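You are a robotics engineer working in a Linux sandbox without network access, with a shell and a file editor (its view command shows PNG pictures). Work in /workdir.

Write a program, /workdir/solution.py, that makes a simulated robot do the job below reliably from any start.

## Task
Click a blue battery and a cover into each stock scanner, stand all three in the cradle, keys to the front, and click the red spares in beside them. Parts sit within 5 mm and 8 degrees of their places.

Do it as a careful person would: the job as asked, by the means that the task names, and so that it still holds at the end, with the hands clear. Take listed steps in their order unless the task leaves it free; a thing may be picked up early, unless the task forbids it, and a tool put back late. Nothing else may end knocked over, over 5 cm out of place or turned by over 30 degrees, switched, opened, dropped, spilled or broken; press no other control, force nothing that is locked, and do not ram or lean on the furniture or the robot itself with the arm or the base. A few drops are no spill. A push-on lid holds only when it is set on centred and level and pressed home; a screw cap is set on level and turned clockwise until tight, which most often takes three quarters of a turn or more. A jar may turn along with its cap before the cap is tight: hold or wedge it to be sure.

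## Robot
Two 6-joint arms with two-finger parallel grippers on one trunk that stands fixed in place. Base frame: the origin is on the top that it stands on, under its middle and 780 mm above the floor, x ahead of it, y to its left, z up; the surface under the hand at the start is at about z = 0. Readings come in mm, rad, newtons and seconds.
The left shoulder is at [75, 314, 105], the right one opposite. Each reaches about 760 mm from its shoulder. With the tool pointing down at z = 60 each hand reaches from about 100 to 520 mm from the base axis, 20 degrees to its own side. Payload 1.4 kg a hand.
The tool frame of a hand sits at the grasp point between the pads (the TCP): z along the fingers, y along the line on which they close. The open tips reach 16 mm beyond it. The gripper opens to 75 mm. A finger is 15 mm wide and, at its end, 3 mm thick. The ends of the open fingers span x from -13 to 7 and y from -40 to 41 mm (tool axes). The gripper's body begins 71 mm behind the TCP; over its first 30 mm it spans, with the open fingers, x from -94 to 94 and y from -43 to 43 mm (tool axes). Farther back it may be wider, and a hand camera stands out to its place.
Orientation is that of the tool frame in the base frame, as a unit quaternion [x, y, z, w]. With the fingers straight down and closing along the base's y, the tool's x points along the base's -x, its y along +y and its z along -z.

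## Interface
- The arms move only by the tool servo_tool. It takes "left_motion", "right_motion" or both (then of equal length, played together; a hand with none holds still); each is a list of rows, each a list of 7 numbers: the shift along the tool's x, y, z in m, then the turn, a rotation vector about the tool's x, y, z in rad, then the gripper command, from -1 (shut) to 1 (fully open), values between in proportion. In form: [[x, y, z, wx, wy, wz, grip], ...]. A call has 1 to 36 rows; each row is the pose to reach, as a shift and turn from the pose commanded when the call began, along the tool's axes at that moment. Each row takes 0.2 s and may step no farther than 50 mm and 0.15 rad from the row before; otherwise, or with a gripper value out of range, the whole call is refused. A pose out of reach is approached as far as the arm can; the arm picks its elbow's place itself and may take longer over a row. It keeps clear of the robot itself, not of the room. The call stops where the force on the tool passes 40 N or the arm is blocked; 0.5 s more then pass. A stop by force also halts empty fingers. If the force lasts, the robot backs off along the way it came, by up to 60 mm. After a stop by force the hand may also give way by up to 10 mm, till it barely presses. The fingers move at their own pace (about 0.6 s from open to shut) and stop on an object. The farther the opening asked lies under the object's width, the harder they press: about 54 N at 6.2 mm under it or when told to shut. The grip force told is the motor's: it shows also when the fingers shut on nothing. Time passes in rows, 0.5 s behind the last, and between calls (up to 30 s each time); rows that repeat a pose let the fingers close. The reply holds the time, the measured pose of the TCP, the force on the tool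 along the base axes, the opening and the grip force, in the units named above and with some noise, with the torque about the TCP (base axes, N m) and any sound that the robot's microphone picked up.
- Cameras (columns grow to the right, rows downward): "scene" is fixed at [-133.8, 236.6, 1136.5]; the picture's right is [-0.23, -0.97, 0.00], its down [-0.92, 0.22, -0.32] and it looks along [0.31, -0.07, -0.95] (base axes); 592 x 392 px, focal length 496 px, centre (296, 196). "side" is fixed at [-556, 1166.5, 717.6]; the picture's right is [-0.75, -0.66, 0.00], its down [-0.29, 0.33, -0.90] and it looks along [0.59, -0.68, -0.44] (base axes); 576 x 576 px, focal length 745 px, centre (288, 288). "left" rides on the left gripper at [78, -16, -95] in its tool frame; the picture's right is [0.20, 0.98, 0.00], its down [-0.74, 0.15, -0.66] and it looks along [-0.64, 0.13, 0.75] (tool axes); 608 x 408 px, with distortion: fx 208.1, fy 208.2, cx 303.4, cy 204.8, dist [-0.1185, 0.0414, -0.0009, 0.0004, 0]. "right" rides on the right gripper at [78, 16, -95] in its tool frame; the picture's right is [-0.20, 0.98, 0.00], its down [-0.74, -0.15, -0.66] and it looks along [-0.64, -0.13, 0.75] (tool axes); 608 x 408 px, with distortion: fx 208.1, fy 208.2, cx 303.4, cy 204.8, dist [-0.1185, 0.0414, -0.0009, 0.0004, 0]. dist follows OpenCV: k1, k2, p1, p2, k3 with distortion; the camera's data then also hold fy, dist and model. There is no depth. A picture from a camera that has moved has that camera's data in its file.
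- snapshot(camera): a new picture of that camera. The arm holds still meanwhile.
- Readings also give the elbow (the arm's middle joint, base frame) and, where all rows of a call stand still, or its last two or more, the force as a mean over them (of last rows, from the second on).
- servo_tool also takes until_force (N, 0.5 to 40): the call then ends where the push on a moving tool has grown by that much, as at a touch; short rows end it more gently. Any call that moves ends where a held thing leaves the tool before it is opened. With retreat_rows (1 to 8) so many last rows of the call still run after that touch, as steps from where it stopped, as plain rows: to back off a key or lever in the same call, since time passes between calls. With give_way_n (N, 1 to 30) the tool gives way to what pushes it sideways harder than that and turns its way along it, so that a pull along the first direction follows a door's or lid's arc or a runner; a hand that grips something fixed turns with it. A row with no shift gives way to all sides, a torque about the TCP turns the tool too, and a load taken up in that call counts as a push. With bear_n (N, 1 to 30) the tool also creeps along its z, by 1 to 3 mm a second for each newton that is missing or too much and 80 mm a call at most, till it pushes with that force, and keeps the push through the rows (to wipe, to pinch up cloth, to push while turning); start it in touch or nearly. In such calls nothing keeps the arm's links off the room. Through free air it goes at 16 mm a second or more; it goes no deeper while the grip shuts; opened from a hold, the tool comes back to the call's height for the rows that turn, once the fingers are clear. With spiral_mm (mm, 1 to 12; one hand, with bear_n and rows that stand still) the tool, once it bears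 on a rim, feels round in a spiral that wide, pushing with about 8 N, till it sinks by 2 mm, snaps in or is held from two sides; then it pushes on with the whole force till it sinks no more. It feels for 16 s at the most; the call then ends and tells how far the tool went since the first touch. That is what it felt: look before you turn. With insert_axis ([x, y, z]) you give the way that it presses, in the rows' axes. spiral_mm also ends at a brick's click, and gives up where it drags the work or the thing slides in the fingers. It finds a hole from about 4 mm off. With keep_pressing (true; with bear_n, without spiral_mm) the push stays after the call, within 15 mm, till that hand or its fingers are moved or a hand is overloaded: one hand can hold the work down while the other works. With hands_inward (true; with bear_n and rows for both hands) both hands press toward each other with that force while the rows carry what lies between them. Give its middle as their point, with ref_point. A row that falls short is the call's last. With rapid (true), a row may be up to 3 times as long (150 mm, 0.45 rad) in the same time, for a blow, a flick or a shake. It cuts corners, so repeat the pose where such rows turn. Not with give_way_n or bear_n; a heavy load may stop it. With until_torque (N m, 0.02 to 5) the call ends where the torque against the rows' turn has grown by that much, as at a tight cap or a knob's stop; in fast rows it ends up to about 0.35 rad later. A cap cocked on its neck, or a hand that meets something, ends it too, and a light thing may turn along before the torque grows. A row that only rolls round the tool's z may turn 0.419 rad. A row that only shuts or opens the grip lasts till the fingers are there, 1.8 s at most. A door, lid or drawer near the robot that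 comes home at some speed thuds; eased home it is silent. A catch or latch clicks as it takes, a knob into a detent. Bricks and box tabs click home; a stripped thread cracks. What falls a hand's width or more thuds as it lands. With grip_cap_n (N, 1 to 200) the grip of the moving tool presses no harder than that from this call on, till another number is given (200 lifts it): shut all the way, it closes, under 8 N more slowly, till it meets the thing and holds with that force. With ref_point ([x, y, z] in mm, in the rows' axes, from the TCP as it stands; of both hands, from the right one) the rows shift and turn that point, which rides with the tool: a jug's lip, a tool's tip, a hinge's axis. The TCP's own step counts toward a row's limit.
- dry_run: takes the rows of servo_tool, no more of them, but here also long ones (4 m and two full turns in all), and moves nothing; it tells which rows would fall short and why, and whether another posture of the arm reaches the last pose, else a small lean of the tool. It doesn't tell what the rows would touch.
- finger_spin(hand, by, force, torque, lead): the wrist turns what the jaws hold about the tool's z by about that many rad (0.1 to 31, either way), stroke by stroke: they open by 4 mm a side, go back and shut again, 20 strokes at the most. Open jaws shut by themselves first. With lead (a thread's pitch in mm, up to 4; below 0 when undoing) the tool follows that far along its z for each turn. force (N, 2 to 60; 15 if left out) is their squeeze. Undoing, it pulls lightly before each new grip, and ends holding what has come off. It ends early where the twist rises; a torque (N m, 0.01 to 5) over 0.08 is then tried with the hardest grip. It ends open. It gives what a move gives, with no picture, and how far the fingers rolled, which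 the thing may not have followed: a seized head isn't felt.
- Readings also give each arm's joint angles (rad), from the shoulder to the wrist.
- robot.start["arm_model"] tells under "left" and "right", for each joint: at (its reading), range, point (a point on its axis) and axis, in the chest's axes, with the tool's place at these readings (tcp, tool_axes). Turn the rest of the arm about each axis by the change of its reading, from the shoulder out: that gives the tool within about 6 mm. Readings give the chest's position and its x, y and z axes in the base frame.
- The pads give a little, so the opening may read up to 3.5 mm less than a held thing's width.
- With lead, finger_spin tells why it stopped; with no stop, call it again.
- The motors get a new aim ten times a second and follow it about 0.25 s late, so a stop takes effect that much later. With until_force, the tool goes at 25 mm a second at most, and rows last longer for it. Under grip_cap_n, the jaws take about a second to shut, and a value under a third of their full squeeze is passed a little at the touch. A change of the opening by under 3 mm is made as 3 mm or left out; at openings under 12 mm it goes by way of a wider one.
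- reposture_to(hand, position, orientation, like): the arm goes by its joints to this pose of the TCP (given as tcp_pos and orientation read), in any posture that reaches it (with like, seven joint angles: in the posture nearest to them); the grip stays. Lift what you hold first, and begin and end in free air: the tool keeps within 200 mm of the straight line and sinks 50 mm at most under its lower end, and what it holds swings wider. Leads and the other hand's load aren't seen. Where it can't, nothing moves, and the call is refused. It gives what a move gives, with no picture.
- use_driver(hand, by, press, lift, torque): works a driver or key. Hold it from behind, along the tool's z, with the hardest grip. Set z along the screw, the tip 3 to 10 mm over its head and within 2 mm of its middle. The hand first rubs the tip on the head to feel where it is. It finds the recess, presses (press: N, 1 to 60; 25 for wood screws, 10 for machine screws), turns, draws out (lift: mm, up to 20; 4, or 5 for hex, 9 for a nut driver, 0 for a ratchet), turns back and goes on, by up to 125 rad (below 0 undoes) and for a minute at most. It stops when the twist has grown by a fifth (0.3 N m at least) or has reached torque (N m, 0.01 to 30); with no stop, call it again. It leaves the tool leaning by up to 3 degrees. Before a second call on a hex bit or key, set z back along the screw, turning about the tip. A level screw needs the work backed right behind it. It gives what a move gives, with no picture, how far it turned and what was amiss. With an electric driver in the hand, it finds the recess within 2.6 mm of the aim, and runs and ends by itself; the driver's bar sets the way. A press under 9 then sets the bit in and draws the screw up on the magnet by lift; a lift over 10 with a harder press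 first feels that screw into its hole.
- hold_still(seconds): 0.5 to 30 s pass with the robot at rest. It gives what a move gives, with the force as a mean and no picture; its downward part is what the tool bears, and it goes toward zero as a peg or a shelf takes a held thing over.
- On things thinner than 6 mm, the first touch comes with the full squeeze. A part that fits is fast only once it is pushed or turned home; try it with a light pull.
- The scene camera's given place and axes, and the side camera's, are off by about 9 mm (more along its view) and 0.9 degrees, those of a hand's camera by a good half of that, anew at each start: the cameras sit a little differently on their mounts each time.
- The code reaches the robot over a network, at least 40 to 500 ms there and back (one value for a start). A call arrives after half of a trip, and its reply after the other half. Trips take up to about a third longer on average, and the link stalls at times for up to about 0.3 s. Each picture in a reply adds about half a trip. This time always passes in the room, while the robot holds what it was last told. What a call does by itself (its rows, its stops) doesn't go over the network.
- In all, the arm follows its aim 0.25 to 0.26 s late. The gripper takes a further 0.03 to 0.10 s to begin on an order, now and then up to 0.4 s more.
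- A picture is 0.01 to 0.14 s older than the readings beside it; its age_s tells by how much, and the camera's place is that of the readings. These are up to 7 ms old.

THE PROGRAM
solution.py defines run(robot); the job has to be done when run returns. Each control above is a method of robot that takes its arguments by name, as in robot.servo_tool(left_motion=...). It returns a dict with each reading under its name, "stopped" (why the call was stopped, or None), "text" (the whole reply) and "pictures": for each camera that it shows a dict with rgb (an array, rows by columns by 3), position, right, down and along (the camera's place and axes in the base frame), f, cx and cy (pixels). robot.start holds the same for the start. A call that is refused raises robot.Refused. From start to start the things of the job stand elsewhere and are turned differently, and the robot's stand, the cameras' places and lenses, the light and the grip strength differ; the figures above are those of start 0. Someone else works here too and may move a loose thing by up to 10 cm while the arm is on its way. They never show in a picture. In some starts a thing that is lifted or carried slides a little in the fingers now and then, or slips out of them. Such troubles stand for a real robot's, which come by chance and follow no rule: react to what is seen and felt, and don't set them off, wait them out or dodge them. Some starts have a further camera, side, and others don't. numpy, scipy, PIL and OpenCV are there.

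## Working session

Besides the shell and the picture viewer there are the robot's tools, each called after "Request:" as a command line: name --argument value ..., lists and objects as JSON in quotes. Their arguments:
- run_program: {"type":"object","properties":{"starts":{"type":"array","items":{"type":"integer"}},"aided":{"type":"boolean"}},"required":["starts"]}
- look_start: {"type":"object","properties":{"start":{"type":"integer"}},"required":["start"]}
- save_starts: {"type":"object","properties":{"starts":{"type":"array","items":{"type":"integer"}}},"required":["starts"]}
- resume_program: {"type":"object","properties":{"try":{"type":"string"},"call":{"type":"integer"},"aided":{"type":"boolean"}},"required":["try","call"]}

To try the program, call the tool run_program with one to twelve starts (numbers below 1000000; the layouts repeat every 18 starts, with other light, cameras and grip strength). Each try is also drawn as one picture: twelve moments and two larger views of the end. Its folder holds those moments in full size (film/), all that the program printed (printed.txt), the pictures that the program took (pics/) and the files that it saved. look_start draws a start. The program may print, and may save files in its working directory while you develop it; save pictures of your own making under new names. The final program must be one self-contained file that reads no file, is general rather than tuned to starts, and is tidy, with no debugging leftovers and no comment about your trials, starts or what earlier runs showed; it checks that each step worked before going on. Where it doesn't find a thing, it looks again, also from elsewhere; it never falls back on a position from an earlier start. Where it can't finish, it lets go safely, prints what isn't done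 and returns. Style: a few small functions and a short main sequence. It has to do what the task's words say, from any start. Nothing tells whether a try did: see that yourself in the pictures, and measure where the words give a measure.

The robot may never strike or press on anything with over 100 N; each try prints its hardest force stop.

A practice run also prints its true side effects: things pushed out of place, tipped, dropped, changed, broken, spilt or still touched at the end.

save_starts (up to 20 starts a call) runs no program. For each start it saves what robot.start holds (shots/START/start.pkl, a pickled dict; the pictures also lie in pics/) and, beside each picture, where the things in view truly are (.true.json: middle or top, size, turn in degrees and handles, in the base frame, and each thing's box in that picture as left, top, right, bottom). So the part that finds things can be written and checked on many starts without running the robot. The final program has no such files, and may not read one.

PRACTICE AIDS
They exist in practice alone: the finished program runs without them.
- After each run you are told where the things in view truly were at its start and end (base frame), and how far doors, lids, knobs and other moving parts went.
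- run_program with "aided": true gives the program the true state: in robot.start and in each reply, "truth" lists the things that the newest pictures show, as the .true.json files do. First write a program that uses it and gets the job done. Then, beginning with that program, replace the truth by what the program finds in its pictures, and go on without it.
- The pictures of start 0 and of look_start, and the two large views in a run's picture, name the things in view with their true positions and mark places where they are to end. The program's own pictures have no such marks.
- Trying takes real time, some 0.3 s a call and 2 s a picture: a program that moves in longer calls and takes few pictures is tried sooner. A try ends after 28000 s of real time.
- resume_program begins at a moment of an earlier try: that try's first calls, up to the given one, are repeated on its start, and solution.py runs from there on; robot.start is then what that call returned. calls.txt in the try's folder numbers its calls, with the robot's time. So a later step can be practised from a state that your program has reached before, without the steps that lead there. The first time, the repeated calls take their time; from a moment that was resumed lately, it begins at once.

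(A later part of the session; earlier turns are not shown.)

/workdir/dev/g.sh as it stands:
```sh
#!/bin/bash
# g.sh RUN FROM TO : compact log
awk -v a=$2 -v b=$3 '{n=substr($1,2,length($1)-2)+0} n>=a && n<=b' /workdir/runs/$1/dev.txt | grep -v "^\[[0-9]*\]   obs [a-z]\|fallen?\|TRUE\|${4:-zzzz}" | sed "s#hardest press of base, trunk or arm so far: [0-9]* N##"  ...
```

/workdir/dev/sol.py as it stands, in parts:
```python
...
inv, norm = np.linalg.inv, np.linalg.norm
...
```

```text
truly, at the end (base frame, mm): stock scanner middle [246.0, 329.0, 95.0], turned -90.0 degrees; stock scanner middle [250.0, 256.0, 95.0], turned -90.0 degrees; stock scanner middle [246.0, 405.0, 95.0], turned -90.0 degrees; scanner battery middle [265.0, 256.0, 106.0], turned 90.0 degrees; scanner battery middle [260.0, 329.0, 107.0], turned -90.0 degrees; scanner battery middle [260.0, 405.0, 107.0], turned -90.0 degrees; spare battery middle [243.0, 120.0, 30.0], turned 90.0 degrees; spare battery middle [243.0, 182.0, 30.0], turned -90.0 degrees; battery cover middle [262.0, 329.0, 107.0], turned -90.0 degrees; battery cover middle [267.0, 256.0, 106.0], turned 90.0 degrees; battery cover middle [262.0, 405.0, 107.0], turned 90.0 degrees; rubber stamp middle [250.0, -320.0, 39.0], turned -90.0 degrees; block of goods-in forms middle [265.0, -460.0, 5.0], turned -90.0 degrees; scanner cradle middle [243.0, 270.0, 30.0], turned -90.0 degrees; ticket printer switch middle [525.0, -524.0, 103.0], slid to 0.0 (shut 0.0, open 14.0); price checker switch middle [610.0, -338.0, 210.0], slid to 0.0 (shut 0.0, open 14.0)
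truly, parts that move: ticket printer switch slides from 0 (shut) to 14 (open) mm: 0 at the start, 0 to 0 on the way, 0 at the end; price checker switch slides from 0 (shut) to 14 (open) mm: 0 at the start, 0 to 0 on the way, 0 at the end; kitchen scale tare button slides from 0 (shut) to 2 (open) mm: -0 at the start, -0 to -0 on the way, -0 at the end; flip lid turns from 0 (shut) to 165 (open) degrees: 0 at the start, 0 to 0 on the way, 0 at the end; flip lid turns from 0 (shut) to 165 (open) degrees: 0 at the start, 0 to 0 on the way, 0 at the end; flip lid turns from 0 (shut) to 165 (open) degrees: 0 at the start, 0 to 0 on the way, 0 at the end; top drawer unit drawer slides from 0 (shut) to 455 (open) mm: 0 at the start, 0 to 0 on the way, 0 at the end
blue battery True 14
blue battery True 14
fit: the blue battery is not in the fingers
blue battery True 6
cover False 30
cover True 14
cover False 30
cover True 14
cover False 30
None False 30
fit: the cover does not click
cover True 22
stand: the scanner with cover is not in the fingers
red spare True 6
red spare False 30
None True 22
All done.

start 82: the program ran to its end; ended at 1073 s after 658 calls; force stops 0; side effects: none; picture: runs/039_start82/film.png
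truly, at the start (base frame, mm): stock scanner middle [425.0, 535.0, 21.0], turned -88.0 degrees; stock scanner middle [423.0, 635.0, 21.0], turned -93.0 degrees; stock scanner middle [208.0, 593.0, 21.0], turned -66.0 degrees; scanner battery middle [215.0, -147.0, 15.0], turned 86.0 degrees; scanner battery middle [219.0, -240.0, 15.0], turned -94.0 degrees; scanner battery middle [299.0, -160.0, 15.0], turned -88.0 degrees; spare battery middle [285.0, -233.0, 18.0], turned 176.0 degrees; spare battery middle [381.0, -160.0, 18.0], turned -85.0 degrees; battery cover middle [381.0, -245.0, 17.0], turned -90.0 degrees; battery cover middle [467.0, -162.0, 17.0], turned -90.0 degrees; battery cover middle [469.0, -245.0, 17.0], turned -90.0 degrees; rubber stamp middle [250.0, -320.0, 39.0], turned -90.0 degrees; price checker middle [612.0, -345.0, 104.0], turned -90.0 degrees; scanner cradle middle [243.0, 270.0, 30.0], turned -90.0 degrees; block of goods-in forms middle [265.0, -460.0, 5.0], turned -90.0 degrees; ticket printer switch middle [525.0, -524.0, 103.0], slid to 0.0 (shut 0.0, open 14.0)
truly, at the end (base frame, mm): stock scanner middle [246.0, 330.0, 95.0], turned -90.0 degrees; stock scanner middle [246.0, 254.0, 95.0], turned -90.0 degrees; stock scanner middle [246.0, 405.0, 95.0], turned -90.0 degrees; scanner battery middle [261.0, 330.0, 107.0], turned 90.0 degrees; scanner battery middle [260.0, 405.0, 107.0], turned 90.0 degrees; spare battery middle [243.0, 120.0, 30.0], turned -90.0 degrees; spare battery middle [243.0, 182.0, 30.0], turned -90.0 degrees; battery cover middle [263.0, 330.0, 107.0], turned 90.0 degrees; battery cover middle [262.0, 254.0, 107.0], turned 90.0 degrees; battery cover middle [262.0, 405.0, 107.0], turned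 90.0 degrees; rubber stamp middle [250.0, -320.0, 39.0], turned -90.0 degrees; block of goods-in forms middle [265.0, -460.0, 5.0], turned -90.0 degrees; scanner cradle middle [243.0, 270.0, 30.0], turned -90.0 degrees; price checker switch middle [610.0, -338.0, 210.0], slid to 0.0 (shut 0.0, open 14.0); price checker middle [612.0, -345.0, 104.0], turned -90.0 degrees; lab beaker middle [395.0, 725.0, 48.0], turned -180.0 degrees
truly, parts that move: ticket printer switch slides from 0 (shut) to 14 (open) mm: 0 at the start, 0 to 0 on the way, 0 at the end; price checker switch slides from 0 (shut) to 14 (open) mm: 0 at the start, 0 to 0 on the way, 0 at the end; flip lid turns from 0 (shut) to 165 (open) degrees: -0 at the start, -0 to -0 on the way, 0 at the end; kitchen scale tare button slides from 0 (shut) to 2 (open) mm: -0 at the start, -0 to -0 on the way, -0 at the end; flip lid turns from 0 (shut) to 165 (open) degrees: 0 at the start, 0 to 0 on the way, 0 at the end; flip lid turns from 0 (shut) to 165 (open) degrees: 0 at the start, 0 to 0 on the way, 0 at the end
blue battery True 14
blue battery True 14
blue battery True 14
cover False 30
cover False 30
cover True 22
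cover False 30
cover True 14
cover True 14
red spare True 22
red spare True 6
All done.

start 83: the program ran to its end; ended at 1023 s after 589 calls; force stops 0; side effects: none; picture: runs/039_start83/film.png
truly, at the start (base frame, mm): stock scanner middle [425.0, 535.0, 21.0], turned -88.0 degrees; stock scanner middle [375.0, 642.0, 21.0], turned -84.0 degrees; stock scanner middle [202.0, 600.0, 21.0], turned 71.0 degrees; scanner battery middle [217.0, -160.0, 15.0], turned -87.0 degrees; scanner battery middle [204.0, -228.0, 15.0], turned 91.0 degrees; scanner battery middle [299.0, -160.0, 15.0], turned -88.0 degrees; spare battery middle [301.0, -240.0, 18.0], turned -92.0 degrees; spare battery middle [381.0, -160.0, 18.0], turned -85.0 degrees; battery cover middle [381.0, -245.0, 17.0], turned -90.0 degrees; battery cover middle [467.0, -162.0, 17.0], turned -90.0 degrees; battery cover middle [469.0, -245.0, 17.0], turned -90.0 degrees; rubber stamp middle [250.0, -320.0, 39.0], turned -90.0 degrees; price checker middle [612.0, -345.0, 104.0], turned -90.0 degrees; block of goods-in forms middle [265.0, -460.0, 5.0], turned -90.0 degrees; ticket printer switch middle [525.0, -524.0, 103.0], slid to 0.0 (shut 0.0, open 14.0); scanner cradle middle [243.0, 270.0, 30.0], turned -90.0 degrees
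truly, at the end (base frame, mm): stock scanner middle [246.0, 330.0, 95.0], turned -90.0 degrees; stock scanner middle [246.0, 255.0, 95.0], turned -90.0 degrees; stock scanner middle [246.0, 405.0, 95.0], turned -90.0 degrees; scanner battery middle [261.0, 255.0, 107.0], turned 90.0 degrees; scanner battery middle [260.0, 330.0, 107.0], turned -90.0 degrees; scanner battery middle [261.0, 405.0, 107.0], turned 90.0 degrees; spare battery middle [243.0, 120.0, 30.0], turned 91.0 degrees; spare battery middle [243.0, 182.0, 30.0], turned -90.0 degrees; battery cover middle [262.0, 330.0, 107.0], turned 90.0 degrees; battery cover middle [263.0, 255.0, 107.0], turned 90.0 degrees; battery cover middle [263.0, 405.0, 107.0], turned 90.0 degrees; rubber stamp middle [250.0, -320.0, 39.0], turned -90.0 degrees; block of goods-in forms middle [265.0, -460.0, 5.0], turned -90.0 degrees; scanner cradle middle [243.0, 270.0, 30.0], turned -90.0 degrees; price checker switch middle [610.0, -338.0, 210.0], slid to 0.0 (shut 0.0, open 14.0); price checker middle [612.0, -345.0, 104.0], turned -90.0 degrees
truly, parts that move: ticket printer switch slides from 0 (shut) to 14 (open) mm: 0 at the start, 0 to 0 on the way, 0 at the end; price checker switch slides from 0 (shut) to 14 (open) mm: 0 at the start, 0 to 0 on the way, 0 at the end; flip lid turns from 0 (shut) to 165 (open) degrees: 0 at the start, 0 to 0 on the way, 0 at the end; kitchen scale tare button slides from 0 (shut) to 2 (open) mm: -0 at the start, -0 to -0 on the way, -0 at the end; flip lid turns from 0 (shut) to 165 (open) degrees: 0 at the start, 0 to 0 on the way, 0 at the end; flip lid turns from 0 (shut) to 165 (open) degrees: 0 at the start, 0 to 0 on the way, 0 at the end
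blue battery True 30
blue battery True 14
blue battery True 14
cover False 30
cover True 14
cover True 22
cover True 6
red spare True 14
red spare True 6
All done.

start 84: the program ran to its end; ended at 1294 s after 716 calls; force stops 0; side effects: none; picture: runs/039_start84/film.png
truly, at the start (base frame, mm): stock scanner middle [425.0, 535.0, 21.0], turned -88.0 degrees; stock scanner middle [423.0, 635.0, 21.0], turned -93.0 degrees; stock scanner middle [285.0, 583.0, 21.0], turned 0.0 degrees; scanner battery middle [202.0, -173.0, 15.0], turned -104.0 degrees; scanner battery middle [219.0, -240.0, 15.0], turned -94.0 degrees; scanner battery middle [299.0, -160.0, 15.0], turned -88.0 degrees; spare battery middle [301.0, -240.0, 18.0], turned -92.0 degrees; spare battery middle [381.0, -160.0, 18.0], turned -85.0 degrees; battery cover middle [381.0, -245.0, 17.0], turned -90.0 degrees; battery cover middle [482.0, -173.0, 17.0], turned -109.0 degrees; battery cover middle [469.0, -245.0, 17.0], turned -90.0 degrees; rubber stamp middle [250.0, -320.0, 39.0], turned -90.0 degrees; price checker middle [612.0, -345.0, 104.0], turned -90.0 degrees; block of goods-in forms middle [265.0, -460.0, 5.0], turned -90.0 degrees; scanner cradle middle [243.0, 270.0, 30.0], turned -90.0 degrees; ticket printer switch middle [525.0, -524.0, 103.0], slid to 0.0 (shut 0.0, open 14.0)
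truly, at the end (base frame, mm): stock scanner middle [246.0, 331.0, 95.0], turned -90.0 degrees; stock scanner middle [250.0, 256.0, 95.0], turned -90.0 degrees; stock scanner middle [249.0, 406.0, 95.0], turned -90.0 degrees; scanner battery middle [265.0, 256.0, 106.0], turned 90.0 degrees; scanner battery middle [260.0, 331.0, 107.0], turned 90.0 degrees; spare battery middle [243.0, 120.0, 30.0], turned 90.0 degrees; spare battery middle [243.0, 182.0, 30.0], turned -90.0 degrees; battery cover middle [262.0, 331.0, 107.0], turned 90.0 degrees; battery cover middle [267.0, 256.0, 106.0], turned 90.0 degrees; battery cover middle [266.0, 406.0, 106.0], turned 90.0 degrees; rubber stamp middle [250.0, -320.0, 39.0], turned -90.0 degrees; block of goods-in forms middle [265.0, -460.0, 5.0], turned -90.0 degrees; scanner cradle middle [243.0, 270.0, 30.0], turned -90.0 degrees; ticket printer switch middle [525.0, -524.0, 103.0], slid to 0.0 (shut 0.0, open 14.0); price checker switch middle [610.0, -338.0, 210.0], slid to 0.0 (shut 0.0, open 14.0); price checker middle [612.0, -345.0, 104.0], turned -90.0 degrees
truly, parts that move: ticket printer switch slides from 0 (shut) to 14 (open) mm: 0 at the start, 0 to 0 on the way, 0 at the end; price checker switch slides from 0 (shut) to 14 (open) mm: 0 at the start, 0 to 0 on the way, 0 at the end; flip lid turns from 0 (shut) to 165 (open) degrees: -0 at the start, -0 to -0 on the way, 0 at the end; kitchen scale tare button slides from 0 (shut) to 2 (open) mm: -0 at the start, -0 to -0 on the way, -0 at the end; flip lid turns from 0 (shut) to 165 (open) degrees: 0 at the start, 0 to 0 on the way, 0 at the end; flip lid turns from 0 (shut) to 165 (open) degrees: 0 at the start, 0 to 0 on the way, 0 at the end; top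 drawer unit drawer slides from 0 (shut) to 455 (open) mm: 0 at the start, 0 to 0 on the way, 0 at the end
lay_out: the left arm has no free way
blue battery True 6
blue battery True 6
blue battery True 6
cover False 30
cover False 30
cover True 22
cover False 30
cover True 22
cover True 14
stand: the scanner with cover is not in the fingers
red spare True 14
red spare False 30
None True 14
All done.

start 85: the program ran to its end; ended at 1118 s after 649 calls; force stops 0; side effects: none; picture: runs/039_start85/film.png
truly, at the start (base frame, mm): stock scanner middle [425.0, 535.0, 21.0], turned -88.0 degrees; stock scanner middle [423.0, 635.0, 21.0], turned -93.0 degrees; stock scanner middle [242.0, 568.0, 21.0], turned 150.0 degrees; scanner battery middle [217.0, -160.0, 15.0], turned -87.0 degrees; scanner battery middle [219.0, -240.0, 15.0], turned -94.0 degrees; scanner battery middle [299.0, -160.0, 15.0], turned -88.0 degrees; spare battery middle [301.0, -240.0, 18.0], turned -92.0 degrees; spare battery middle [381.0, -160.0, 18.0], turned -85.0 degrees; battery cover middle [381.0, -245.0, 17.0], turned -90.0 degrees; battery cover middle [450.0, -157.0, 17.0], turned -179.0 degrees; battery cover middle [469.0, -245.0, 17.0], turned -90.0 degrees; rubber stamp middle [250.0, -320.0, 39.0], turned -90.0 degrees; price checker middle [612.0, -345.0, 104.0], turned -90.0 degrees; scanner cradle middle [243.0, 270.0, 30.0], turned -90.0 degrees; block of goods-in forms middle [265.0, -460.0, 5.0], turned -90.0 degrees; ticket printer switch middle [525.0, -524.0, 103.0], slid to 0.0 (shut 0.0, open 14.0)
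truly, at the end (base frame, mm): stock scanner middle [246.0, 329.0, 95.0], turned -90.0 degrees; stock scanner middle [250.0, 256.0, 95.0], turned -90.0 degrees; stock scanner middle [246.0, 406.0, 95.0], turned -90.0 degrees; scanner battery middle [260.0, 406.0, 107.0], turned 90.0 degrees; scanner battery middle [266.0, 256.0, 106.0], turned 90.0 degrees; spare battery middle [243.0, 120.0, 30.0], turned 90.0 degrees; spare battery middle [243.0, 182.0, 30.0], turned -90.0 degrees; battery cover middle [262.0, 329.0, 107.0], turned 90.0 degrees; battery cover middle [268.0, 256.0, 105.0], turned 90.0 degrees; battery cover middle [262.0, 406.0, 107.0], turned 90.0 degrees; rubber stamp middle [250.0, -320.0, 39.0], turned -90.0 degrees; block of goods-in forms middle [265.0, -460.0, 5.0], turned -90.0 degrees; scanner cradle middle [243.0, 270.0, 30.0], turned -90.0 degrees; price checker switch middle [610.0, -338.0, 210.0], slid to 0.0 (shut 0.0, open 14.0); price checker middle [612.0, -345.0, 104.0], turned -90.0 degrees; lab beaker middle [395.0, 725.0, 48.0], turned -180.0 degrees
truly, parts that move: ticket printer switch slides from 0 (shut) to 14 (open) mm: 0 at the start, 0 to 0 on the way, 0 at the end; price checker switch slides from 0 (shut) to 14 (open) mm: 0 at the start, 0 to 0 on the way, 0 at the end; flip lid turns from 0 (shut) to 165 (open) degrees: -0 at the start, -0 to -0 on the way, 0 at the end; kitchen scale tare button slides from 0 (shut) to 2 (open) mm: -0 at the start, -0 to -0 on the way, -0 at the end; flip lid turns from 0 (shut) to 165 (open) degrees: 0 at the start, 0 to 0 on the way, 0 at the end; flip lid turns from 0 (shut) to 165 (open) degrees: 0 at the start, 0 to 0 on the way, 0 at the end; top drawer unit drawer slides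 from 0 (shut) to 455 (open) mm: 0 at the start, 0 to 0 on the way, 0 at the end
blue battery True 14
blue battery True 6
blue battery True 6
cover False 30
cover True 14
cover True 22
cover True 6
red spare True 14
red spare True 14
All done.

start 86: the program ran to its end; ended at 1067 s after 601 calls; force stops 0; side effects: none; picture: runs/039_start86/film.png
truly, at the start (base frame, mm): stock scanner middle [425.0, 535.0, 21.0], turned -88.0 degrees; stock scanner middle [423.0, 635.0, 21.0], turned -93.0 degrees; stock scanner middle [263.0, 585.0, 21.0], turned -89.0 degrees; scanner battery middle [217.0, -160.0, 15.0], turned -87.0 degrees; scanner battery middle [226.0, -229.0, 15.0], turned 24.0 degrees; scanner battery middle [293.0, -174.0, 15.0], turned -14.0 degrees; spare battery middle [301.0, -240.0, 18.0], turned -92.0 degrees; spare battery middle [381.0, -160.0, 18.0], turned -85.0 degrees; battery cover middle [381.0, -245.0, 17.0], turned -90.0 degrees; battery cover middle [467.0, -162.0, 17.0], turned -90.0 degrees; battery cover middle [469.0, -245.0, 17.0], turned -90.0 degrees; rubber stamp middle [250.0, -320.0, 39.0], turned -90.0 degrees; price checker middle [612.0, -345.0, 104.0], turned -90.0 degrees; block of goods-in forms middle [265.0, -460.0, 5.0], turned -90.0 degrees; scanner cradle middle [243.0, 270.0, 30.0], turned -90.0 degrees; ticket printer switch middle [525.0, -524.0, 103.0], slid to 0.0 (shut 0.0, open 14.0)
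truly, at the end (base frame, mm): stock scanner middle [250.0, 331.0, 95.0], turned -90.0 degrees; stock scanner middle [249.0, 255.0, 95.0], turned -90.0 degrees; stock scanner middle [246.0, 405.0, 95.0], turned -90.0 degrees; scanner battery middle [264.0, 255.0, 106.0], turned 90.0 degrees; scanner battery middle [260.0, 404.0, 107.0], turned 90.0 degrees; spare battery middle [243.0, 120.0, 30.0], turned 90.0 degrees; spare battery middle [243.0, 182.0, 30.0], turned -90.0 degrees; battery cover middle [267.0, 331.0, 106.0], turned 90.0 degrees; battery cover middle [266.0, 255.0, 106.0], turned 90.0 degrees; battery cover middle [262.0, 404.0, 107.0], turned 90.0 degrees; rubber stamp middle [250.0, -320.0, 39.0], turned -90.0 degrees; block of goods-in forms middle [265.0, -460.0, 5.0], turned -90.0 degrees; scanner cradle middle [243.0, 270.0, 30.0], turned -90.0 degrees; price checker switch middle [610.0, -338.0, 210.0], slid to 0.0 (shut 0.0, open 14.0); price checker middle [612.0, -345.0, 104.0], turned -90.0 degrees; lab beaker middle [395.0, 725.0, 48.0], turned -180.0 degrees
truly, parts that move: ticket printer switch slides from 0 (shut) to 14 (open) mm: 0 at the start, 0 to 0 on the way, 0 at the end; price checker switch slides from 0 (shut) to 14 (open) mm: 0 at the start, 0 to 0 on the way, 0 at the end; flip lid turns from 0 (shut) to 165 (open) degrees: -0 at the start, -0 to -0 on the way, 0 at the end; kitchen scale tare button slides from 0 (shut) to 2 (open) mm: -0 at the start, -0 to -0 on the way, -0 at the end; flip lid turns from 0 (shut) to 165 (open) degrees: 0 at the start, 0 to 0 on the way, 0 at the end; flip lid turns from 0 (shut) to 165 (open) degrees: 0 at the start, 0 to 0 on the way, 0 at the end; top drawer unit drawer slides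 from 0 (shut) to 455 (open) mm: 0 at the start, 0 to 0 on the way, 0 at the end
blue battery True 22
blue battery True 6
blue battery True 14
cover True 14
cover False 30
cover True 14
cover True 14
red spare True 6
red spare True 22
All done.

start 87: the program ran to its end; ended at 1290 s after 653 calls; force stops 0; side effects: none; picture: runs/039_start87/film.png
truly, at the start (base frame, mm): stock scanner middle [425.0, 535.0, 21.0], turned -88.0 degrees; stock scanner middle [423.0, 635.0, 21.0], turned -93.0 degrees; stock scanner middle [225.0, 590.0, 21.0], turned -10.0 degrees; scanner battery middle [202.0, -162.0, 15.0], turned 42.0 degrees; scanner battery middle [219.0, -240.0, 15.0], turned -94.0 degrees; scanner battery middle [299.0, -160.0, 15.0], turned -88.0 degrees; spare battery middle [301.0, -240.0, 18.0], turned -92.0 degrees; spare battery middle [381.0, -160.0, 18.0], turned -85.0 degrees; battery cover middle [381.0, -245.0, 17.0], turned -90.0 degrees; battery cover middle [467.0, -162.0, 17.0], turned -90.0 degrees; battery cover middle [469.0, -245.0, 17.0], turned -90.0 degrees; rubber stamp middle [250.0, -320.0, 39.0], turned -90.0 degrees; price checker middle [612.0, -345.0, 104.0], turned -90.0 degrees; block of goods-in forms middle [265.0, -460.0, 5.0], turned -90.0 degrees; scanner cradle middle [243.0, 270.0, 30.0], turned -90.0 degrees; ticket printer switch middle [525.0, -524.0, 103.0], slid to 0.0 (shut 0.0, open 14.0)
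truly, at the end (base frame, mm): stock scanner middle [250.0, 330.0, 95.0], turned -90.0 degrees; stock scanner middle [250.0, 255.0, 95.0], turned -90.0 degrees; stock scanner middle [250.0, 405.0, 95.0], turned -90.0 degrees; scanner battery middle [266.0, 405.0, 106.0], turned 90.0 degrees; scanner battery middle [266.0, 330.0, 106.0], turned 90.0 degrees; scanner battery middle [266.0, 255.0, 106.0], turned 90.0 degrees; spare battery middle [243.0, 120.0, 30.0], turned 90.0 degrees; spare battery middle [243.0, 182.0, 30.0], turned -90.0 degrees; battery cover middle [268.0, 330.0, 106.0], turned 90.0 degrees; battery cover middle [268.0, 255.0, 106.0], turned 90.0 degrees; battery cover middle [267.0, 405.0, 106.0], turned 90.0 degrees; rubber stamp middle [250.0, -320.0, 39.0], turned -90.0 degrees; block of goods-in forms middle [265.0, -460.0, 5.0], turned -90.0 degrees; scanner cradle middle [243.0, 270.0, 30.0], turned -90.0 degrees; price checker switch middle [610.0, -338.0, 210.0], slid to 0.0 (shut 0.0, open 14.0); price checker middle [612.0, -345.0, 104.0], turned -90.0 degrees
truly, parts that move: ticket printer switch slides from 0 (shut) to 14 (open) mm: 0 at the start, 0 to 0 on the way, 0 at the end; price checker switch slides from 0 (shut) to 14 (open) mm: 0 at the start, 0 to 0 on the way, 0 at the end; flip lid turns from 0 (shut) to 165 (open) degrees: -0 at the start, -0 to -0 on the way, 0 at the end; kitchen scale tare button slides from 0 (shut) to 2 (open) mm: -0 at the start, -0 to -0 on the way, -0 at the end; flip lid turns from 0 (shut) to 165 (open) degrees: 0 at the start, 0 to 0 on the way, 0 at the end; flip lid turns from 0 (shut) to 165 (open) degrees: 0 at the start, 0 to 0 on the way, 0 at the end
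blue battery True 14
blue battery True 14
blue battery True 14
cover True 14
cover True 14
cover True 6
red spare False 30
None False 30
add_spare: the red spare does not click
red spare True 22
red spare True 6
All done.

start 88: the program ran to its end; ended at 1099 s after 672 calls; force stops 0; side effects: none; picture: runs/039_start88/film.png
truly, at the start (base frame, mm): stock scanner middle [425.0, 535.0, 21.0], turned -88.0 degrees; stock scanner middle [423.0, 635.0, 21.0], turned -93.0 degrees; stock scanner middle [226.0, 572.0, 21.0], turned -37.0 degrees; scanner battery middle [217.0, -160.0, 15.0], turned -87.0 degrees; scanner battery middle [219.0, -240.0, 15.0], turned -94.0 degrees; scanner battery middle [299.0, -160.0, 15.0], turned -88.0 degrees; spare battery middle [301.0, -240.0, 18.0], turned -92.0 degrees; spare battery middle [381.0, -160.0, 18.0], turned -85.0 degrees; battery cover middle [381.0, -245.0, 17.0], turned -90.0 degrees; battery cover middle [467.0, -162.0, 17.0], turned -90.0 degrees; battery cover middle [469.0, -245.0, 17.0], turned -90.0 degrees; rubber stamp middle [250.0, -320.0, 39.0], turned -90.0 degrees; price checker middle [612.0, -345.0, 104.0], turned -90.0 degrees; block of goods-in forms middle [265.0, -460.0, 5.0], turned -90.0 degrees; scanner cradle middle [243.0, 270.0, 30.0], turned -90.0 degrees; ticket printer switch middle [525.0, -524.0, 103.0], slid to 0.0 (shut 0.0, open 14.0)
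truly, at the end (base frame, mm): stock scanner middle [250.0, 331.0, 95.0], turned -90.0 degrees; stock scanner middle [250.0, 256.0, 95.0], turned -90.0 degrees; stock scanner middle [248.0, 406.0, 95.0], turned -90.0 degrees; scanner battery middle [263.0, 406.0, 107.0], turned 90.0 degrees; scanner battery middle [265.0, 256.0, 106.0], turned 90.0 degrees; spare battery middle [243.0, 120.0, 30.0], turned 90.0 degrees; spare battery middle [243.0, 182.0, 30.0], turned -90.0 degrees; battery cover middle [267.0, 331.0, 106.0], turned 90.0 degrees; battery cover middle [267.0, 256.0, 106.0], turned 90.0 degrees; battery cover middle [265.0, 406.0, 107.0], turned 90.0 degrees; rubber stamp middle [250.0, -320.0, 39.0], turned -90.0 degrees; block of goods-in forms middle [265.0, -460.0, 5.0], turned -90.0 degrees; scanner cradle middle [243.0, 270.0, 30.0], turned -90.0 degrees; ticket printer switch middle [525.0, -524.0, 103.0], slid to 0.0 (shut 0.0, open 14.0); price checker switch middle [610.0, -338.0, 210.0], slid to 0.0 (shut 0.0, open 14.0); lab beaker middle [395.0, 725.0, 48.0], turned -180.0 degrees
truly, parts that move: ticket printer switch slides from 0 (shut) to 14 (open) mm: 0 at the start, 0 to 0 on the way, 0 at the end; price checker switch slides from 0 (shut) to 14 (open) mm: 0 at the start, 0 to 0 on the way, 0 at the end; kitchen scale tare button slides from 0 (shut) to 2 (open) mm: -0 at the start, -0 to -0 on the way, -0 at the end; flip lid turns from 0 (shut) to 165 (open) degrees: 0 at the start, 0 to 0 on the way, 0 at the end; flip lid turns from 0 (shut) to 165 (open) degrees: 0 at the start, 0 to 0 on the way, 0 at the end; flip lid turns from 0 (shut) to 165 (open) degrees: 0 at the start, 0 to 0 on the way, 0 at the end
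blue battery False 30
blue battery True 6
blue battery True 14
blue battery True 14
cover False 30
cover False 30
cover True 14
cover True 14
cover True 14
red spare True 14
red spare False 30
None True 22
All done.

start 89: the program ran to its end; ended at 1382 s after 792 calls; force stops 0; side effects: none; picture: runs/039_start89/film.png
truly, at the start (base frame, mm): stock scanner middle [425.0, 535.0, 21.0], turned -88.0 degrees; stock scanner middle [423.0, 635.0, 21.0], turned -93.0 degrees; stock scanner middle [204.0, 595.0, 21.0], turned -78.0 degrees; scanner battery middle [217.0, -160.0, 15.0], turned -87.0 degrees; scanner battery middle [218.0, -226.0, 15.0], turned 166.0 degrees; scanner battery middle [299.0, -160.0, 15.0], turned -88.0 degrees; spare battery middle [301.0, -240.0, 18.0], turned -92.0 degrees; spare battery middle [381.0, -160.0, 18.0], turned -85.0 degrees; battery cover middle [381.0, -245.0, 17.0], turned -90.0 degrees; battery cover middle [467.0, -162.0, 17.0], turned -90.0 degrees; battery cover middle [469.0, -245.0, 17.0], turned -90.0 degrees; rubber stamp middle [250.0, -320.0, 39.0], turned -90.0 degrees; price checker middle [612.0, -345.0, 104.0], turned -90.0 degrees; block of goods-in forms middle [265.0, -460.0, 5.0], turned -90.0 degrees; scanner cradle middle [243.0, 270.0, 30.0], turned -90.0 degrees; ticket printer switch middle [525.0, -524.0, 103.0], slid to 0.0 (shut 0.0, open 14.0)
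truly, at the end (base frame, mm): stock scanner middle [246.0, 329.0, 95.0], turned -91.0 degrees; stock scanner middle [250.0, 254.0, 95.0], turned -90.0 degrees; stock scanner middle [248.0, 404.0, 95.0], turned -90.0 degrees; scanner battery middle [260.0, 329.0, 107.0], turned 89.0 degrees; scanner battery middle [263.0, 404.0, 107.0], turned -90.0 degrees; spare battery middle [243.0, 120.0, 30.0], turned -90.0 degrees; spare battery middle [243.0, 182.0, 30.0], turned -90.0 degrees; battery cover middle [262.0, 329.0, 107.0], turned 89.0 degrees; battery cover middle [267.0, 254.0, 106.0], turned 90.0 degrees; battery cover middle [265.0, 404.0, 107.0], turned 90.0 degrees; rubber stamp middle [250.0, -320.0, 39.0], turned -90.0 degrees; block of goods-in forms middle [265.0, -460.0, 5.0], turned -90.0 degrees; scanner cradle middle [243.0, 270.0, 30.0], turned -90.0 degrees; price checker switch middle [610.0, -338.0, 210.0], slid to 0.0 (shut 0.0, open 14.0); price checker middle [612.0, -345.0, 104.0], turned -90.0 degrees; lab beaker middle [395.0, 725.0, 48.0], turned -180.0 degrees
truly, parts that move: ticket printer switch slides from 0 (shut) to 14 (open) mm: 0 at the start, 0 to 0 on the way, 0 at the end; price checker switch slides from 0 (shut) to 14 (open) mm: 0 at the start, 0 to 0 on the way, 0 at the end; flip lid turns from 0 (shut) to 165 (open) degrees: -0 at the start, -0 to -0 on the way, 0 at the end; flip lid turns from 0 (shut) to 165 (open) degrees: 0 at the start, 0 to 0 on the way, 0 at the end; flip lid turns from 0 (shut) to 165 (open) degrees: 0 at the start, 0 to 0 on the way, 0 at the end; kitchen scale tare button slides from 0 (shut) to 2 (open) mm: -0 at the start, -0 to -0 on the way, -0 at the end; top drawer unit drawer slides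 from 0 (shut) to 455 (open) mm: 0 at the start, 0 to 0 on the way, 0 at the end
blue battery True 14
fit: the blue battery is not in the fingers
blue battery True 22
blue battery True 6
cover False 30
cover False 30
cover True 14
cover False 30
cover True 22
cover True 6
stand: the scanner with cover is not in the fingers
stand: the scanner with cover is not where it was
stand: the scanner with cover is not where it was
red spare True 14
red spare True 14
All done.
```

```bash
cd /workdir/dev; grep -hE "TROUBLE" ../runs/039_start*/dev.txt | sed 's/^\[[0-9]*\] //' | sort | uniq -c; grep -nE "TROUBLE|STEP" ../runs/039_start79/dev.txt | cut -c1-90 | sed -n 8,30p
```

```text
      2 TROUBLE the blue battery is not in the fingers
      5 TROUBLE the cover does not click
      1 TROUBLE the cover is not in the fingers
      1 TROUBLE the left arm has no free way
      1 TROUBLE the red spare does not click
      2 TROUBLE the red spare is not in the fingers
      4 TROUBLE the scanner with cover is not in the fingers
      2 TROUBLE the scanner with cover is not where it was
195:[244] STEP fit
222:[279] STEP fit
249:[319] STEP fit
296:[381] TROUBLE the cover does not click
297:[381] STEP fit
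393:[448] TROUBLE the cover does not click
399:[456] STEP fit
450:[502] TROUBLE the cover does not click
451:[503] STEP fit
473:[531] STEP stand
503:[577] STEP stand
530:[630] STEP stand
556:[680] STEP add_spare
583:[721] STEP add_spare
610:[757] STEP clear_away
```

```bash
cd /workdir/dev; W=170 bash g.sh 039_start79 319 531 "out of reach" | grep -vE "track " | head -120
```

```text
[319] STEP fit
[319] take right cover [   0.     0.    25.  -177.3    0.    31.3] 58.99999999999999
[323] locate cover 0.76 100
[335] grasp cover 0 [ 0.2 -0.7 -0.4 -0.  -0.   0.1]
[337] inhand cover 0.92 75 [ 0.3  1.1  0.9  0.3 -0.4 -0.3] 0.88 72 [ 0.9  1.1  1.2  0.3 -0.9 -0.3]
[339] inhand cover 0.75 55 [ 0.2  1.   1.1  0.   0.2 -0.2] 0.75 55 [ 0.2  1.1  1.2  0.3  0.4 -0.5]
[341] inhand cover 0.79 71 [ 0.2  1.   0.8  0.1 -0.4 -0.3] 0.71 64 [ 0.8  1.1  1.2  0.2 -0.9 -0.3]
[341] locate scanner with battery 0.88 110
[344] inhand cover 0.75 44 [ 0.2  1.   1.3 -0.2 -1.  -0.1] 0.75 66 [ 0.7  1.1  1.1  0.2 -0.8 -0.2]
[350] inhand cover 0.72 52 [-0.3  0.8  1.  -0.2 -1.2  0.2] 0.72 53 [-0.7  0.9  0.6  0.1 -1.4  0.1]
[355] inhand cover 0.82 52 [-0.3  1.1  0.5  0.2 -0.7 -0.5] 0.82 56 [-0.9  1.3  0.1  0.6 -0.3 -1. ]
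[357] over [ 0.2  0.1  7.5 -0.  -0.3 -0.1]
[358]     right t=582 {'until_force': 6} p [143.0, -13.7, 49.6] F [-1.1, 0.1, -0.4] w 46.7 | stopped in row 1 (right hand): TOUCH
[358] touch [-0.   0.2  4.6 -0.  -0.1 -0.1]
[359]     right t=600 {'bear_n': 8, 'spiral_mm': 4} p [149.9, -13.8, 46.1] F [0.3, 3.0, 5.4] w 46.7 | the right tool went since the first touch: [6.3, 0.6, -1.6]
[359] spiral [-0.6  7.7  1.9  0.2  2.4  0.3]
[360] pressed 14 [-0.2  0.  -1.2] [ 0.1 -0.3 -0.1]
[361]     right t=620 {'bear_n': 10, 'spiral_mm': 3} p [146.8, -14.7, 45.4] F [2.7, 1.0, 11.1] w 46.7 | the right tool went since the first touch: [-1.2, -1.0, 0.3]
[361] pressed 10 [-3.5 -0.6 -0.3] [ 0.4 -0.1 -2.8]
[362] pressed 22 [-4.1 -1.  -3.3] [ 0.7 -0.7 -2.5]
[363] pressed 30 [-5.1 -3.  -7.2] [ 0.7 -0.7 -2.3]
[366] press loose right [  -0.    -0.    34.  -127.3  127.3    0. ]
[370] locate cover 0.76 92
[376]     right t=646 {'until_force': 6} p [146.6, -16.6, 60.9] F [-0.4, -1.2, -0.6] w 0.0 | stopped in row 1 (right hand): TOUCH
[377] pressed 14 [ 0.2 -0.1 -1.7] [-0.5  0.3 -0.1]
[378] pressed 22 [ 0.1 -0.6 -2.3] [-0.7  0.3  0.1]
[379] pressed 30 [-1.4 -2.5 -7.1] [-0.5  0.6  0.1]
[381] TROUBLE the cover does not click
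[381] STEP fit
[381] slide left pushes [   8.3 -129.7    0. ] [ -48.7    0.1   17.6 -124.9  124.8   -6.3]
[386] locate cover 0.71 92
[393] slide end [128.   -2.   12.3  -0.4  -0.   -0.6]
[400] calibrate right 0.98 62 [-6.6  3.3 -1.8 -0.3 -0.   0.1]
[400] search cover 0 right [ 162.5 -125.3   15. ]
[400]   best 0.93 70 [ 167.2 -115.6   32.2] [-6.  -2.1 99.8]
[402] calibrate right 0.98 62 [-6.7  3.2 -1.8 -0.3  0.   0.1]
[402] search cover 1 right [ 167.2 -115.6   32.2]
[402]   best 0.93 87 [ 165.2 -116.8   31. ] [-4.9 -3.2 99.8]
[402] FOUND cover [ 165.9 -115.8   31.6] [-5.4 -2.7 99.8] None
[402] take right cover [   0.    0.   24. -180.    0.    0.] 59.00000000000001
[406] locate cover 0.76 100
[413] grasp cover 0 [ 0.5  0.   0.5 -0.   0.1  0.1]
[415] inhand cover 0.79 90 [-0.8  0.3  1.1  0.  -0.4 -0.9] 0.83 92 [-1.   0.4  0.8  0.3 -0.3 -1.2]
[417] inhand cover 0.79 72 [-0.1  0.4  1.9  0.  -0.7 -0.7] 0.83 76 [ 0.5  0.4  2.5  0.  -1.3 -0.8]
[419] inhand cover 0.92 96 [-0.9  0.3  0.9  0.1 -0.4 -1. ] 1.00 100 [-1.3  0.5  0.5  0.7 -0.2 -1.4]
[419] locate scanner with battery 0.24 -40
[419]   obs REJECTED scanner with battery [151.9  -5.8   1.7 -89. ] miss [ 117.2   11.     0.8    1.    -0.3 -178.1] chi 13811
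[422] inhand cover 0.93 88 [-1.1  0.4  0.7  0.4 -0.2 -1.2] 0.92 88 [-1.3  0.5  0.4  0.8  0.  -1.4]
[422] locate scanner with battery 0.42 61
[428] inhand cover 0.95 92 [-1.2  0.5  0.6  0.7 -0.1 -1.3] 0.95 92 [-1.3  0.6  0.5  0.9 -0.  -1.4]
[434] inhand cover 0.99 98 [-1.   0.3  0.8  0.1 -0.2 -0.9] 0.99 98 [-1.3  0.6  0.4  0.9  0.  -1.4]
[440] inhand cover 0.96 96 [-1.   0.3  0.8  0.1 -0.2 -0.9] 0.97 96 [-1.3  0.5  0.5  0.8 -0.  -1.3]
[445] over [-34.3 -17.7  59.8   2.7  -3.9   6.2]
[446] touch [-34.5 -17.8  57.1   2.8  -3.8   6.2]
[447]     right t=797 {'bear_n': 8, 'spiral_mm': 4} p [157.7, -159.3, 46.0] F [-0.8, -1.9, 10.5] w 47.0 | the right tool went since the first touch: [-5.6, 2.8, -3.1]
[447] spiral [-30.1  -9.6   6.3   3.   -6.    6.6]
[448] TROUBLE the cover does not click
[451] inhand cover 0.99 98 [-0.6  0.4  1.   0.4 -1.9 -0.2] 1.00 100 [-0.6  0.6  0.8  1.  -2.5 -0.4]
[453]     right t=808 {'until_force': 8} p [278.9, -155.4, 31.0] F [-0.4, -0.1, 0.1] w 47.0 | stopped in row 3 (right hand): TOUCH
[453] put [ 300.6 -148.6    9.8  150.6] [  0.   0. 100.] [ 0.2  0.3 -3.5 -0.   0.   0.3]
[456] locate cover 1.00 122
[456] STEP fit
[456] take right cover [   0.     0.    24.5 -179.3    0.    15.7] 59.00000000000002
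[460] locate cover 1.00 122
[466] grasp cover 0 [ 0.1  0.1  0.7  0.3 -0.4  0.2]
[468] inhand cover 0.96 99 [ 0.5  0.5 -0.3  0.4  0.3 -0.2] 0.88 95 [ 0.9  0.5 -0.   0.5  0.1 -0.2]
[470] inhand cover 0.99 99 [ 0.5  0.4 -0.4  0.2  0.3 -0.1] 0.92 95 [ 0.9  0.5 -0.   0.3  0.2 -0.1]
[473] inhand cover 0.92 97 [ 0.4  0.4 -0.4  0.3  0.1 -0.3] 0.80 91 [ 0.9  0.5 -0.   0.3 -0.2 -0.2]
[473] locate scanner with battery 0.31 -4
[473]   obs REJECTED scanner with battery [ 162.1 -107.8   -2.1   92.6] miss [  3.9   4.4   2.8  -0.5  -0.4 178.8] chi 12825
[476] inhand cover 0.96 93 [ 0.8  0.4 -0.1  0.2  0.1 -0.1] 0.88 89 [ 0.9  0.4 -0.1  0.2  0.1 -0.1]
[476] locate scanner with battery 0.78 109
[482] inhand cover 0.92 91 [ 0.7  0.4 -0.2  0.1  0.1 -0.2] 0.92 91 [ 0.8  0.4 -0.2  0.2  0.  -0.2]
[488] inhand cover 0.92 89 [ 0.8  0.4 -0.1  0.2  0.1 -0.1] 0.88 89 [ 1.   0.4 -0.   0.3 -0.  -0.2]
[494] inhand cover 0.96 93 [ 0.8  0.4 -0.1  0.1  0.1 -0.1] 0.84 89 [ 1.   0.4  0.   0.2 -0.  -0.1]
[499] over [-29.6 -29.1  66.    6.4  -9.2  13.6]
[500] touch [-30.3 -29.8  65.6   6.3  -9.2  13.5]
[501]     right t=894 {'bear_n': 8, 'spiral_mm': 4} p [171.6, -146.9, 48.4] F [-1.4, 1.1, 7.5] w 46.7 | the right tool went since the first touch: [1.7, 0.2, -4.4]
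[501] spiral [-32.8 -27.5   5.   10.  -10.5  13.4]
[502] TROUBLE the cover does not click
[503] STEP fit
[506] inhand cover 1.00 101 [ 0.4  0.4 -0.3  0.2 -0.8 -0.2] 0.84 93 [ 1.2  0.4  0.2  0.2 -1.7 -0. ]
[506] locate scanner with battery 0.75 60
[512] inhand cover 0.96 97 [ 0.6  0.5 -0.2  0.3 -1.2 -0.2] 0.80 89 [ 1.1  0.4  0.2  0.2 -1.6 -0.1]
[518] inhand cover 0.88 79 [ 0.6  0.4 -0.2  0.3 -1.4 -0.1] 0.84 79 [ 0.9  0.3  0.7 -0.1 -2.6  0.4]
[522] inhand cover 0.88 83 [ 0.8  0.5 -0.1  0.4 -1.5 -0.1] 0.88 77 [ 1.1  0.4  0.2  0.3 -1.7 -0.1]
[524] over [-0.2 -0.   7.7 -0.2 -0.1 -0.1]
[525]     right t=929 {'until_force': 6} p [138.6, -105.3, 45.4] F [-0.4, 0.0, 0.6] w 46.7 | stopped in row 2 (right hand): TOUCH
[525] touch [-1.   0.  -0.4 -0.1  0.1 -0. ]
[526] pressed 14 [ 0.1 -0.  -1.4] [-0. -0. -0.]
[527]     right t=949 {'bear_n': 10, 'spiral_mm': 3} p [137.9, -106.3, 43.8] F [1.0, 0.6, 8.5] w 46.7 | the right tool went since the first touch: [-0.2, -0.5, 0.0]
[527] pressed 10 [-0.9 -0.6 -1. ] [ 0.7 -1.1 -1.9]
[528]     right t=952 {'bear_n': 22} p [137.6, -106.1, 41.6] F [2.4, -0.8, 20.7] w 46.7 | heard: snap
[528] pressed 22 [-1.3 -0.3 -3.1] [ 0.8 -1.4 -1.6]
[531] STEP stand
[531] take right scanner with cover [  15.    0.   18. -180.    0.    0.] 65.00000000000003
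```

```bash
cd /workdir/dev; grep -E "TROUBLE" ../runs/039_start89/dev.txt ../runs/039_start84/dev.txt ../runs/039_start80/dev.txt ../runs/039_start81/dev.txt ../runs/039_start87/dev.txt| cut -c9-110; echo; grep -h "out of reach" ../runs/039_start*/dev.txt | sed 's/.*approached as far as the arm can: //' | cut -c1-200 | shuf -n 6 --random-source=sol.py
```

```text
039_start89/dev.txt:[174] TROUBLE the blue battery is not in the fingers
039_start89/dev.txt:[491] TROUBLE the scanner with cover is not in the fingers
039_start89/dev.txt:[510] TROUBLE the scanner with cover is not where it was
039_start89/dev.txt:[540] TROUBLE the scanner with cover is not where it was
039_start84/dev.txt:[45] TROUBLE the left arm has no free way
039_start84/dev.txt:[498] TROUBLE the scanner with cover is not in the fingers
039_start80/dev.txt:[403] TROUBLE the cover is not in the fingers
039_start80/dev.txt:[452] TROUBLE the cover does not click
039_start80/dev.txt:[625] TROUBLE the scanner with cover is not in the fingers
039_start80/dev.txt:[765] TROUBLE the red spare is not in the fingers
039_start80/dev.txt:[784] TROUBLE the red spare is not in the fingers
039_start81/dev.txt:[222] TROUBLE the blue battery is not in the fingers
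039_start81/dev.txt:[457] TROUBLE the cover does not click
039_start81/dev.txt:[588] TROUBLE the scanner with cover is not in the fingers
039_start87/dev.txt:[567] TROUBLE the red spare does not click

row 1 (row 1: joint 6 at its end (1 is at the shoulder); short by 11.0 mm and 0.052 rad)
row 1 (row 1: joint 6 at its end (1 is at the shoulder); short by 14.0 mm and 0.035 rad)
row 1 (row 1: joint 4 at its end (1 is at the shoulder); short by 6.0 mm and 0.017 rad)
row 1 (row 1: joint 6 at its end (1 is at the shoulder); short by 13.0 mm and 0.035 rad)
row 1 (row 1: joint 4, 6 at its end (1 is at the shoulder); short by 10.0 mm and 0.07 rad)
row 1 (row 1: joint 4 at its end (1 is at the shoulder); short by 10.0 mm and 0.052 rad)
```

```bash
cd /workdir/dev; W=150 bash g.sh 039_start89 484 590 "out of reach" | grep -vE "track |calibrate" | head -60; echo ----; W=150 bash g.sh 039_start84 30 62 "out of reach" | grep -vE "track |calibrate| note|MAP" | head -20
```

```text
[486] grasp scanner with cover 0 [ 0.5  0.5  0.6 -0.1  0.2 -0.2]
[488] inhand scanner with cover 0.62 77 [ 0.1 -0.1  0.3  0.6  0.3  0.1] 0.62 79 [ 0.1 -0.   0.3  0.7  0.4  0. ]
[490] inhand scanner with cover 0.70 89 [ 0.2  0.  -0.5  0.8 -0.1  0. ] 0.70 88 [ 0.2  0.  -0.5  0.9 -0.1  0. ]
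[491]     right t=819 {} p [214.3, 26.4, 146.5] F [-0.9, -0.9, 1.3] w 0.0 | stopped in row 20 (right hand): the held thing left the tool; the commande
[491] TROUBLE the scanner with cover is not in the fingers
[491] DROP right scanner with cover [214.4  26.6 140.9]
[493] STEP stand
[498] search scanner with cover 0 left [214.4  26.6  81. ]
[498]   best 0.78 142 [177.   61.2  22.1] [ 3.7 41.  91.1]
[500] search scanner with cover 1 left [177.   61.2  22.1]
[500]   best 0.75 114 [174.6  60.   21.8] [ 3.5 41.6 90.9]
[500] FOUND scanner with cover [175.4  60.6  21.9] [ 3.6 41.4 91. ] None
[500] lay anew right 0 9
[500] take right scanner with cover [ -45.     0.    20.  -169.1    0.    61.6] 65.00000000000003
[507] locate scanner with cover 0.45 13
[510] locate scanner with cover 0.43 -19
[510] TROUBLE the scanner with cover is not where it was
[511] STEP stand
[515] search scanner with cover 0 left [172.8  60.   23.5]
[515]   best 0.78 128 [175.4  59.2  21.7] [ 4.  40.  91.6]
[517] search scanner with cover 1 left [175.4  59.2  21.7]
[517]   best 0.73 84 [173.9  59.3  21.5] [ 4.  42.1 90.6]
[517] FOUND scanner with cover [174.8  59.2  21.5] [ 4.  41.3 91. ] None
[517] lay anew right 0 9
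[517] take right scanner with cover [ -45.     0.    20.  -169.1    0.    61.6] 65.00000000000003
[523] locate scanner with cover 0.48 21
[529] grasp scanner with cover 0 [ 0.1 -0.1  0.4 -0.4  0.4 -0. ]
[531] inhand scanner with cover 0.52 8 [ 0.1 -0.3  1.5  0.8 -0.  -0.5] 0.57 12 [ 0.1 -0.2  1.5  0.8 -0.  -0.6]
[533] inhand scanner with cover 0.55 8 [-0.1  0.1  1.3  0.8 -0.2 -0.7] 0.72 67 [  1.8  -4.3  -7.7   0.9 -20.6  -1.1]
[535] inhand scanner with cover 0.69 61 [  1.2  -5.1  -8.1   1.1 -20.6  -1.2] 0.70 63 [  1.   -5.2  -8.2   1.1 -20.7  -1.2]
[537]     right t=977 {'until_force': 8} p [210.1, -100.1, 63.2] F [-0.2, -0.3, -2.8] w 53.5 | stopped in row 4 (right hand): TOUCH
[537] put [ 199.1 -147.4    6.9  -91.1] [  0.   0. 100.] [-4.6 -7.2  1.9 -2.2  1.5  0.5]
[540] locate scanner with cover 0.35 -13
[540] TROUBLE the scanner with cover is not where it was
[540] STEP stand
[543] search scanner with cover 0 right [ 192.4 -143.    16.2]
[543]   best 0.73 106 [ 202.2 -150.2   13.2] [  1.1   1.3 100. ]
[545] search scanner with cover 1 right [ 202.2 -150.2   13.2]
[545]   best 0.85 144 [ 208.4 -149.2   14.9] [  1.6   0.6 100. ]
[545] FOUND scanner with cover [ 205.4 -149.6   14. ] [  1.5   0.6 100. ] None
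[545] take right scanner with cover [  15.    0.   18. -180.    0.    0.] 65.00000000000003
[549] locate scanner with cover 0.80 155
[557] grasp scanner with cover 0 [ 0.1 -0.4 -0.1 -0.2  0.2  0.1]
[559] inhand scanner with cover 0.72 78 [-0.   0.3  0.9  0.3  0.1  0.3] 0.69 81 [-0.   0.4  0.9  0.4  0.1  0.3]
[561] inhand scanner with cover 0.65 71 [-0.   0.3  0.9  0.4  0.1  0.3] 0.64 69 [ 0.   0.2  0.9  0.2 -0.1  0.4]
[563] inhand scanner with cover 0.60 71 [ 0.   0.3  0.4  0.5 -0.1  0.3] 0.58 71 [ 0.   0.5  0.4  0.7 -0.1  0.2]
[567] keys 0.94 [-1.5 -0.6  2.7  0.  -1.5  0. ]
[570] keys 0.95 [ 0.1  2.1 -0.3  0.  -0.   0.1]
[572] keys 0.94 [ 1.2 -1.1  0.6  0.2  0.1 -0.1]
[574] keys 0.88 [-0.3  0.5 -0.1 -0.2 -0.1 -0. ]
[581] inhand scanner with cover 0.90 111 [ 0.1 -0.2 -0.1 -0.1  0.   0. ] 0.90 111 [ 0.1 -0.2 -0.1 -0.2  0.   0. ]
[583] inhand scanner with cover 0.88 117 [0.4 0.  0.2 0.1 0.3 0.1] 0.88 123 [ 0.5  0.   0.4 -0.   0.4  0.1]
[583] locate cradle 0.84 179
[586] inhand scanner with cover 0.86 122 [ 0.6 -0.   0.3 -0.2  0.4  0. ] 0.84 122 [ 0.7  0.1  0.5 -0.2  0.5 -0. ]
[589] over [-37.7   0.6  -0.    0.   -0.    0.1]
[590]     left t=1080 {'until_force': 6} p [248.1, 403.9, 154.5] F [-0.2, -1.0, -0.4] w 53.4 | stopped in row 4 (left hand): TOUCH
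[590] touch [-1.6 -0.3 -0.1  0.   0.1  0.2]
----
[31] grasp empty scanner 0 [ 0.2 -0.   0.4 -0.1  0.1  0.2]
[33] inhand empty scanner 0.78 104 [0.7 0.4 0.1 0.2 0.2 0.1] 0.78 104 [0.7 0.4 0.1 0.2 0.2 0.1]
[35] inhand empty scanner 0.78 101 [0.7 0.4 0.1 0.3 0.2 0.1] 0.78 99 [0.7 0.4 0.1 0.3 0.2 0.1]
[38] inhand empty scanner 0.93 129 [ 1.3  0.1 -6.2 -0.5 -3.1 -0.2] 0.90 125 [ 1.5  0.2 -6.4 -0.1 -3.4 -0.2]
[41]     left t=120 {'until_force': 8} p [203.2, -14.8, 33.8] F [-1.1, 2.2, -1.0] w 53.5 | stopped in row 3 (left hand): TOUCH
[41] put [207.5 -11.2   7.4 -89.2] [  0.   0. 100.] [-0.4 -0.8  0.5 -0.1  0.4  0.2]
[44] locate empty scanner 1.00 176
[44] STEP lay_out
[44] slide left drags [-91.2  27.7   0. ] [-27.7   9.1  35.4   2.8 163.7 -21.6]
[45] TROUBLE the left arm has no free way
[46] STEP lay_out
[46] slide left drags [-91.2  27.7   0. ] [-31.4   9.1  33.9   5.3 148.9 -19.6]
[50] locate empty scanner 0.98 167
[56]     left t=154 {'until_force': 5} p [395.4, 550.3, 51.0] F [-1.2, -1.0, 0.0] w 0.0 | stopped in row 2 (left hand): TOUCH
[57] slide end [-52.9  24.4   7.2  -2.1  -7.5  -0.1]
[60] locate empty scanner 0.98 174
[60] take left empty scanner [  0.    0.   18.5   0.  170.    0. ] 65.00000000000001
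```

```bash
cd /workdir/runs; grep -hE "^\[[0-9]+\] over" 028_*/dev.txt 031_*/dev.txt 033_*/dev.txt 039_*/dev.txt | sed 's/.*over \[//; s/\]//' | python3 -c "
import sys,numpy as np
a=np.array([[float(x) for x in l.split()] for l in sys.stdin]); print(len(a))
lat=np.where(np.abs(a[:,0])>25,np.hypot(a[:,1],a[:,2]),np.hypot(a[:,0],a[:,1])); ang=np.linalg.norm(a[:,3:],axis=1)
print(np.sort(lat)[-12:].round(1), np.sort(ang)[-12:].round(1))
"; grep -h "out of reach" 039_start*/dev.txt 031_*/dev.txt | grep -oE "short by [0-9.]+ mm" | awk '{print int($3/10)*10}' | sort -n | uniq -c
```

```text
527
[ 1.3  1.3  1.3  1.3  1.3  1.4  1.4  1.5  1.6  1.7 62.4 72.1] [ 0.5  0.5  0.5  0.5  0.5  0.5  0.5  0.5  0.6  0.7  7.8 17.6]
     23 0
     51 10
```

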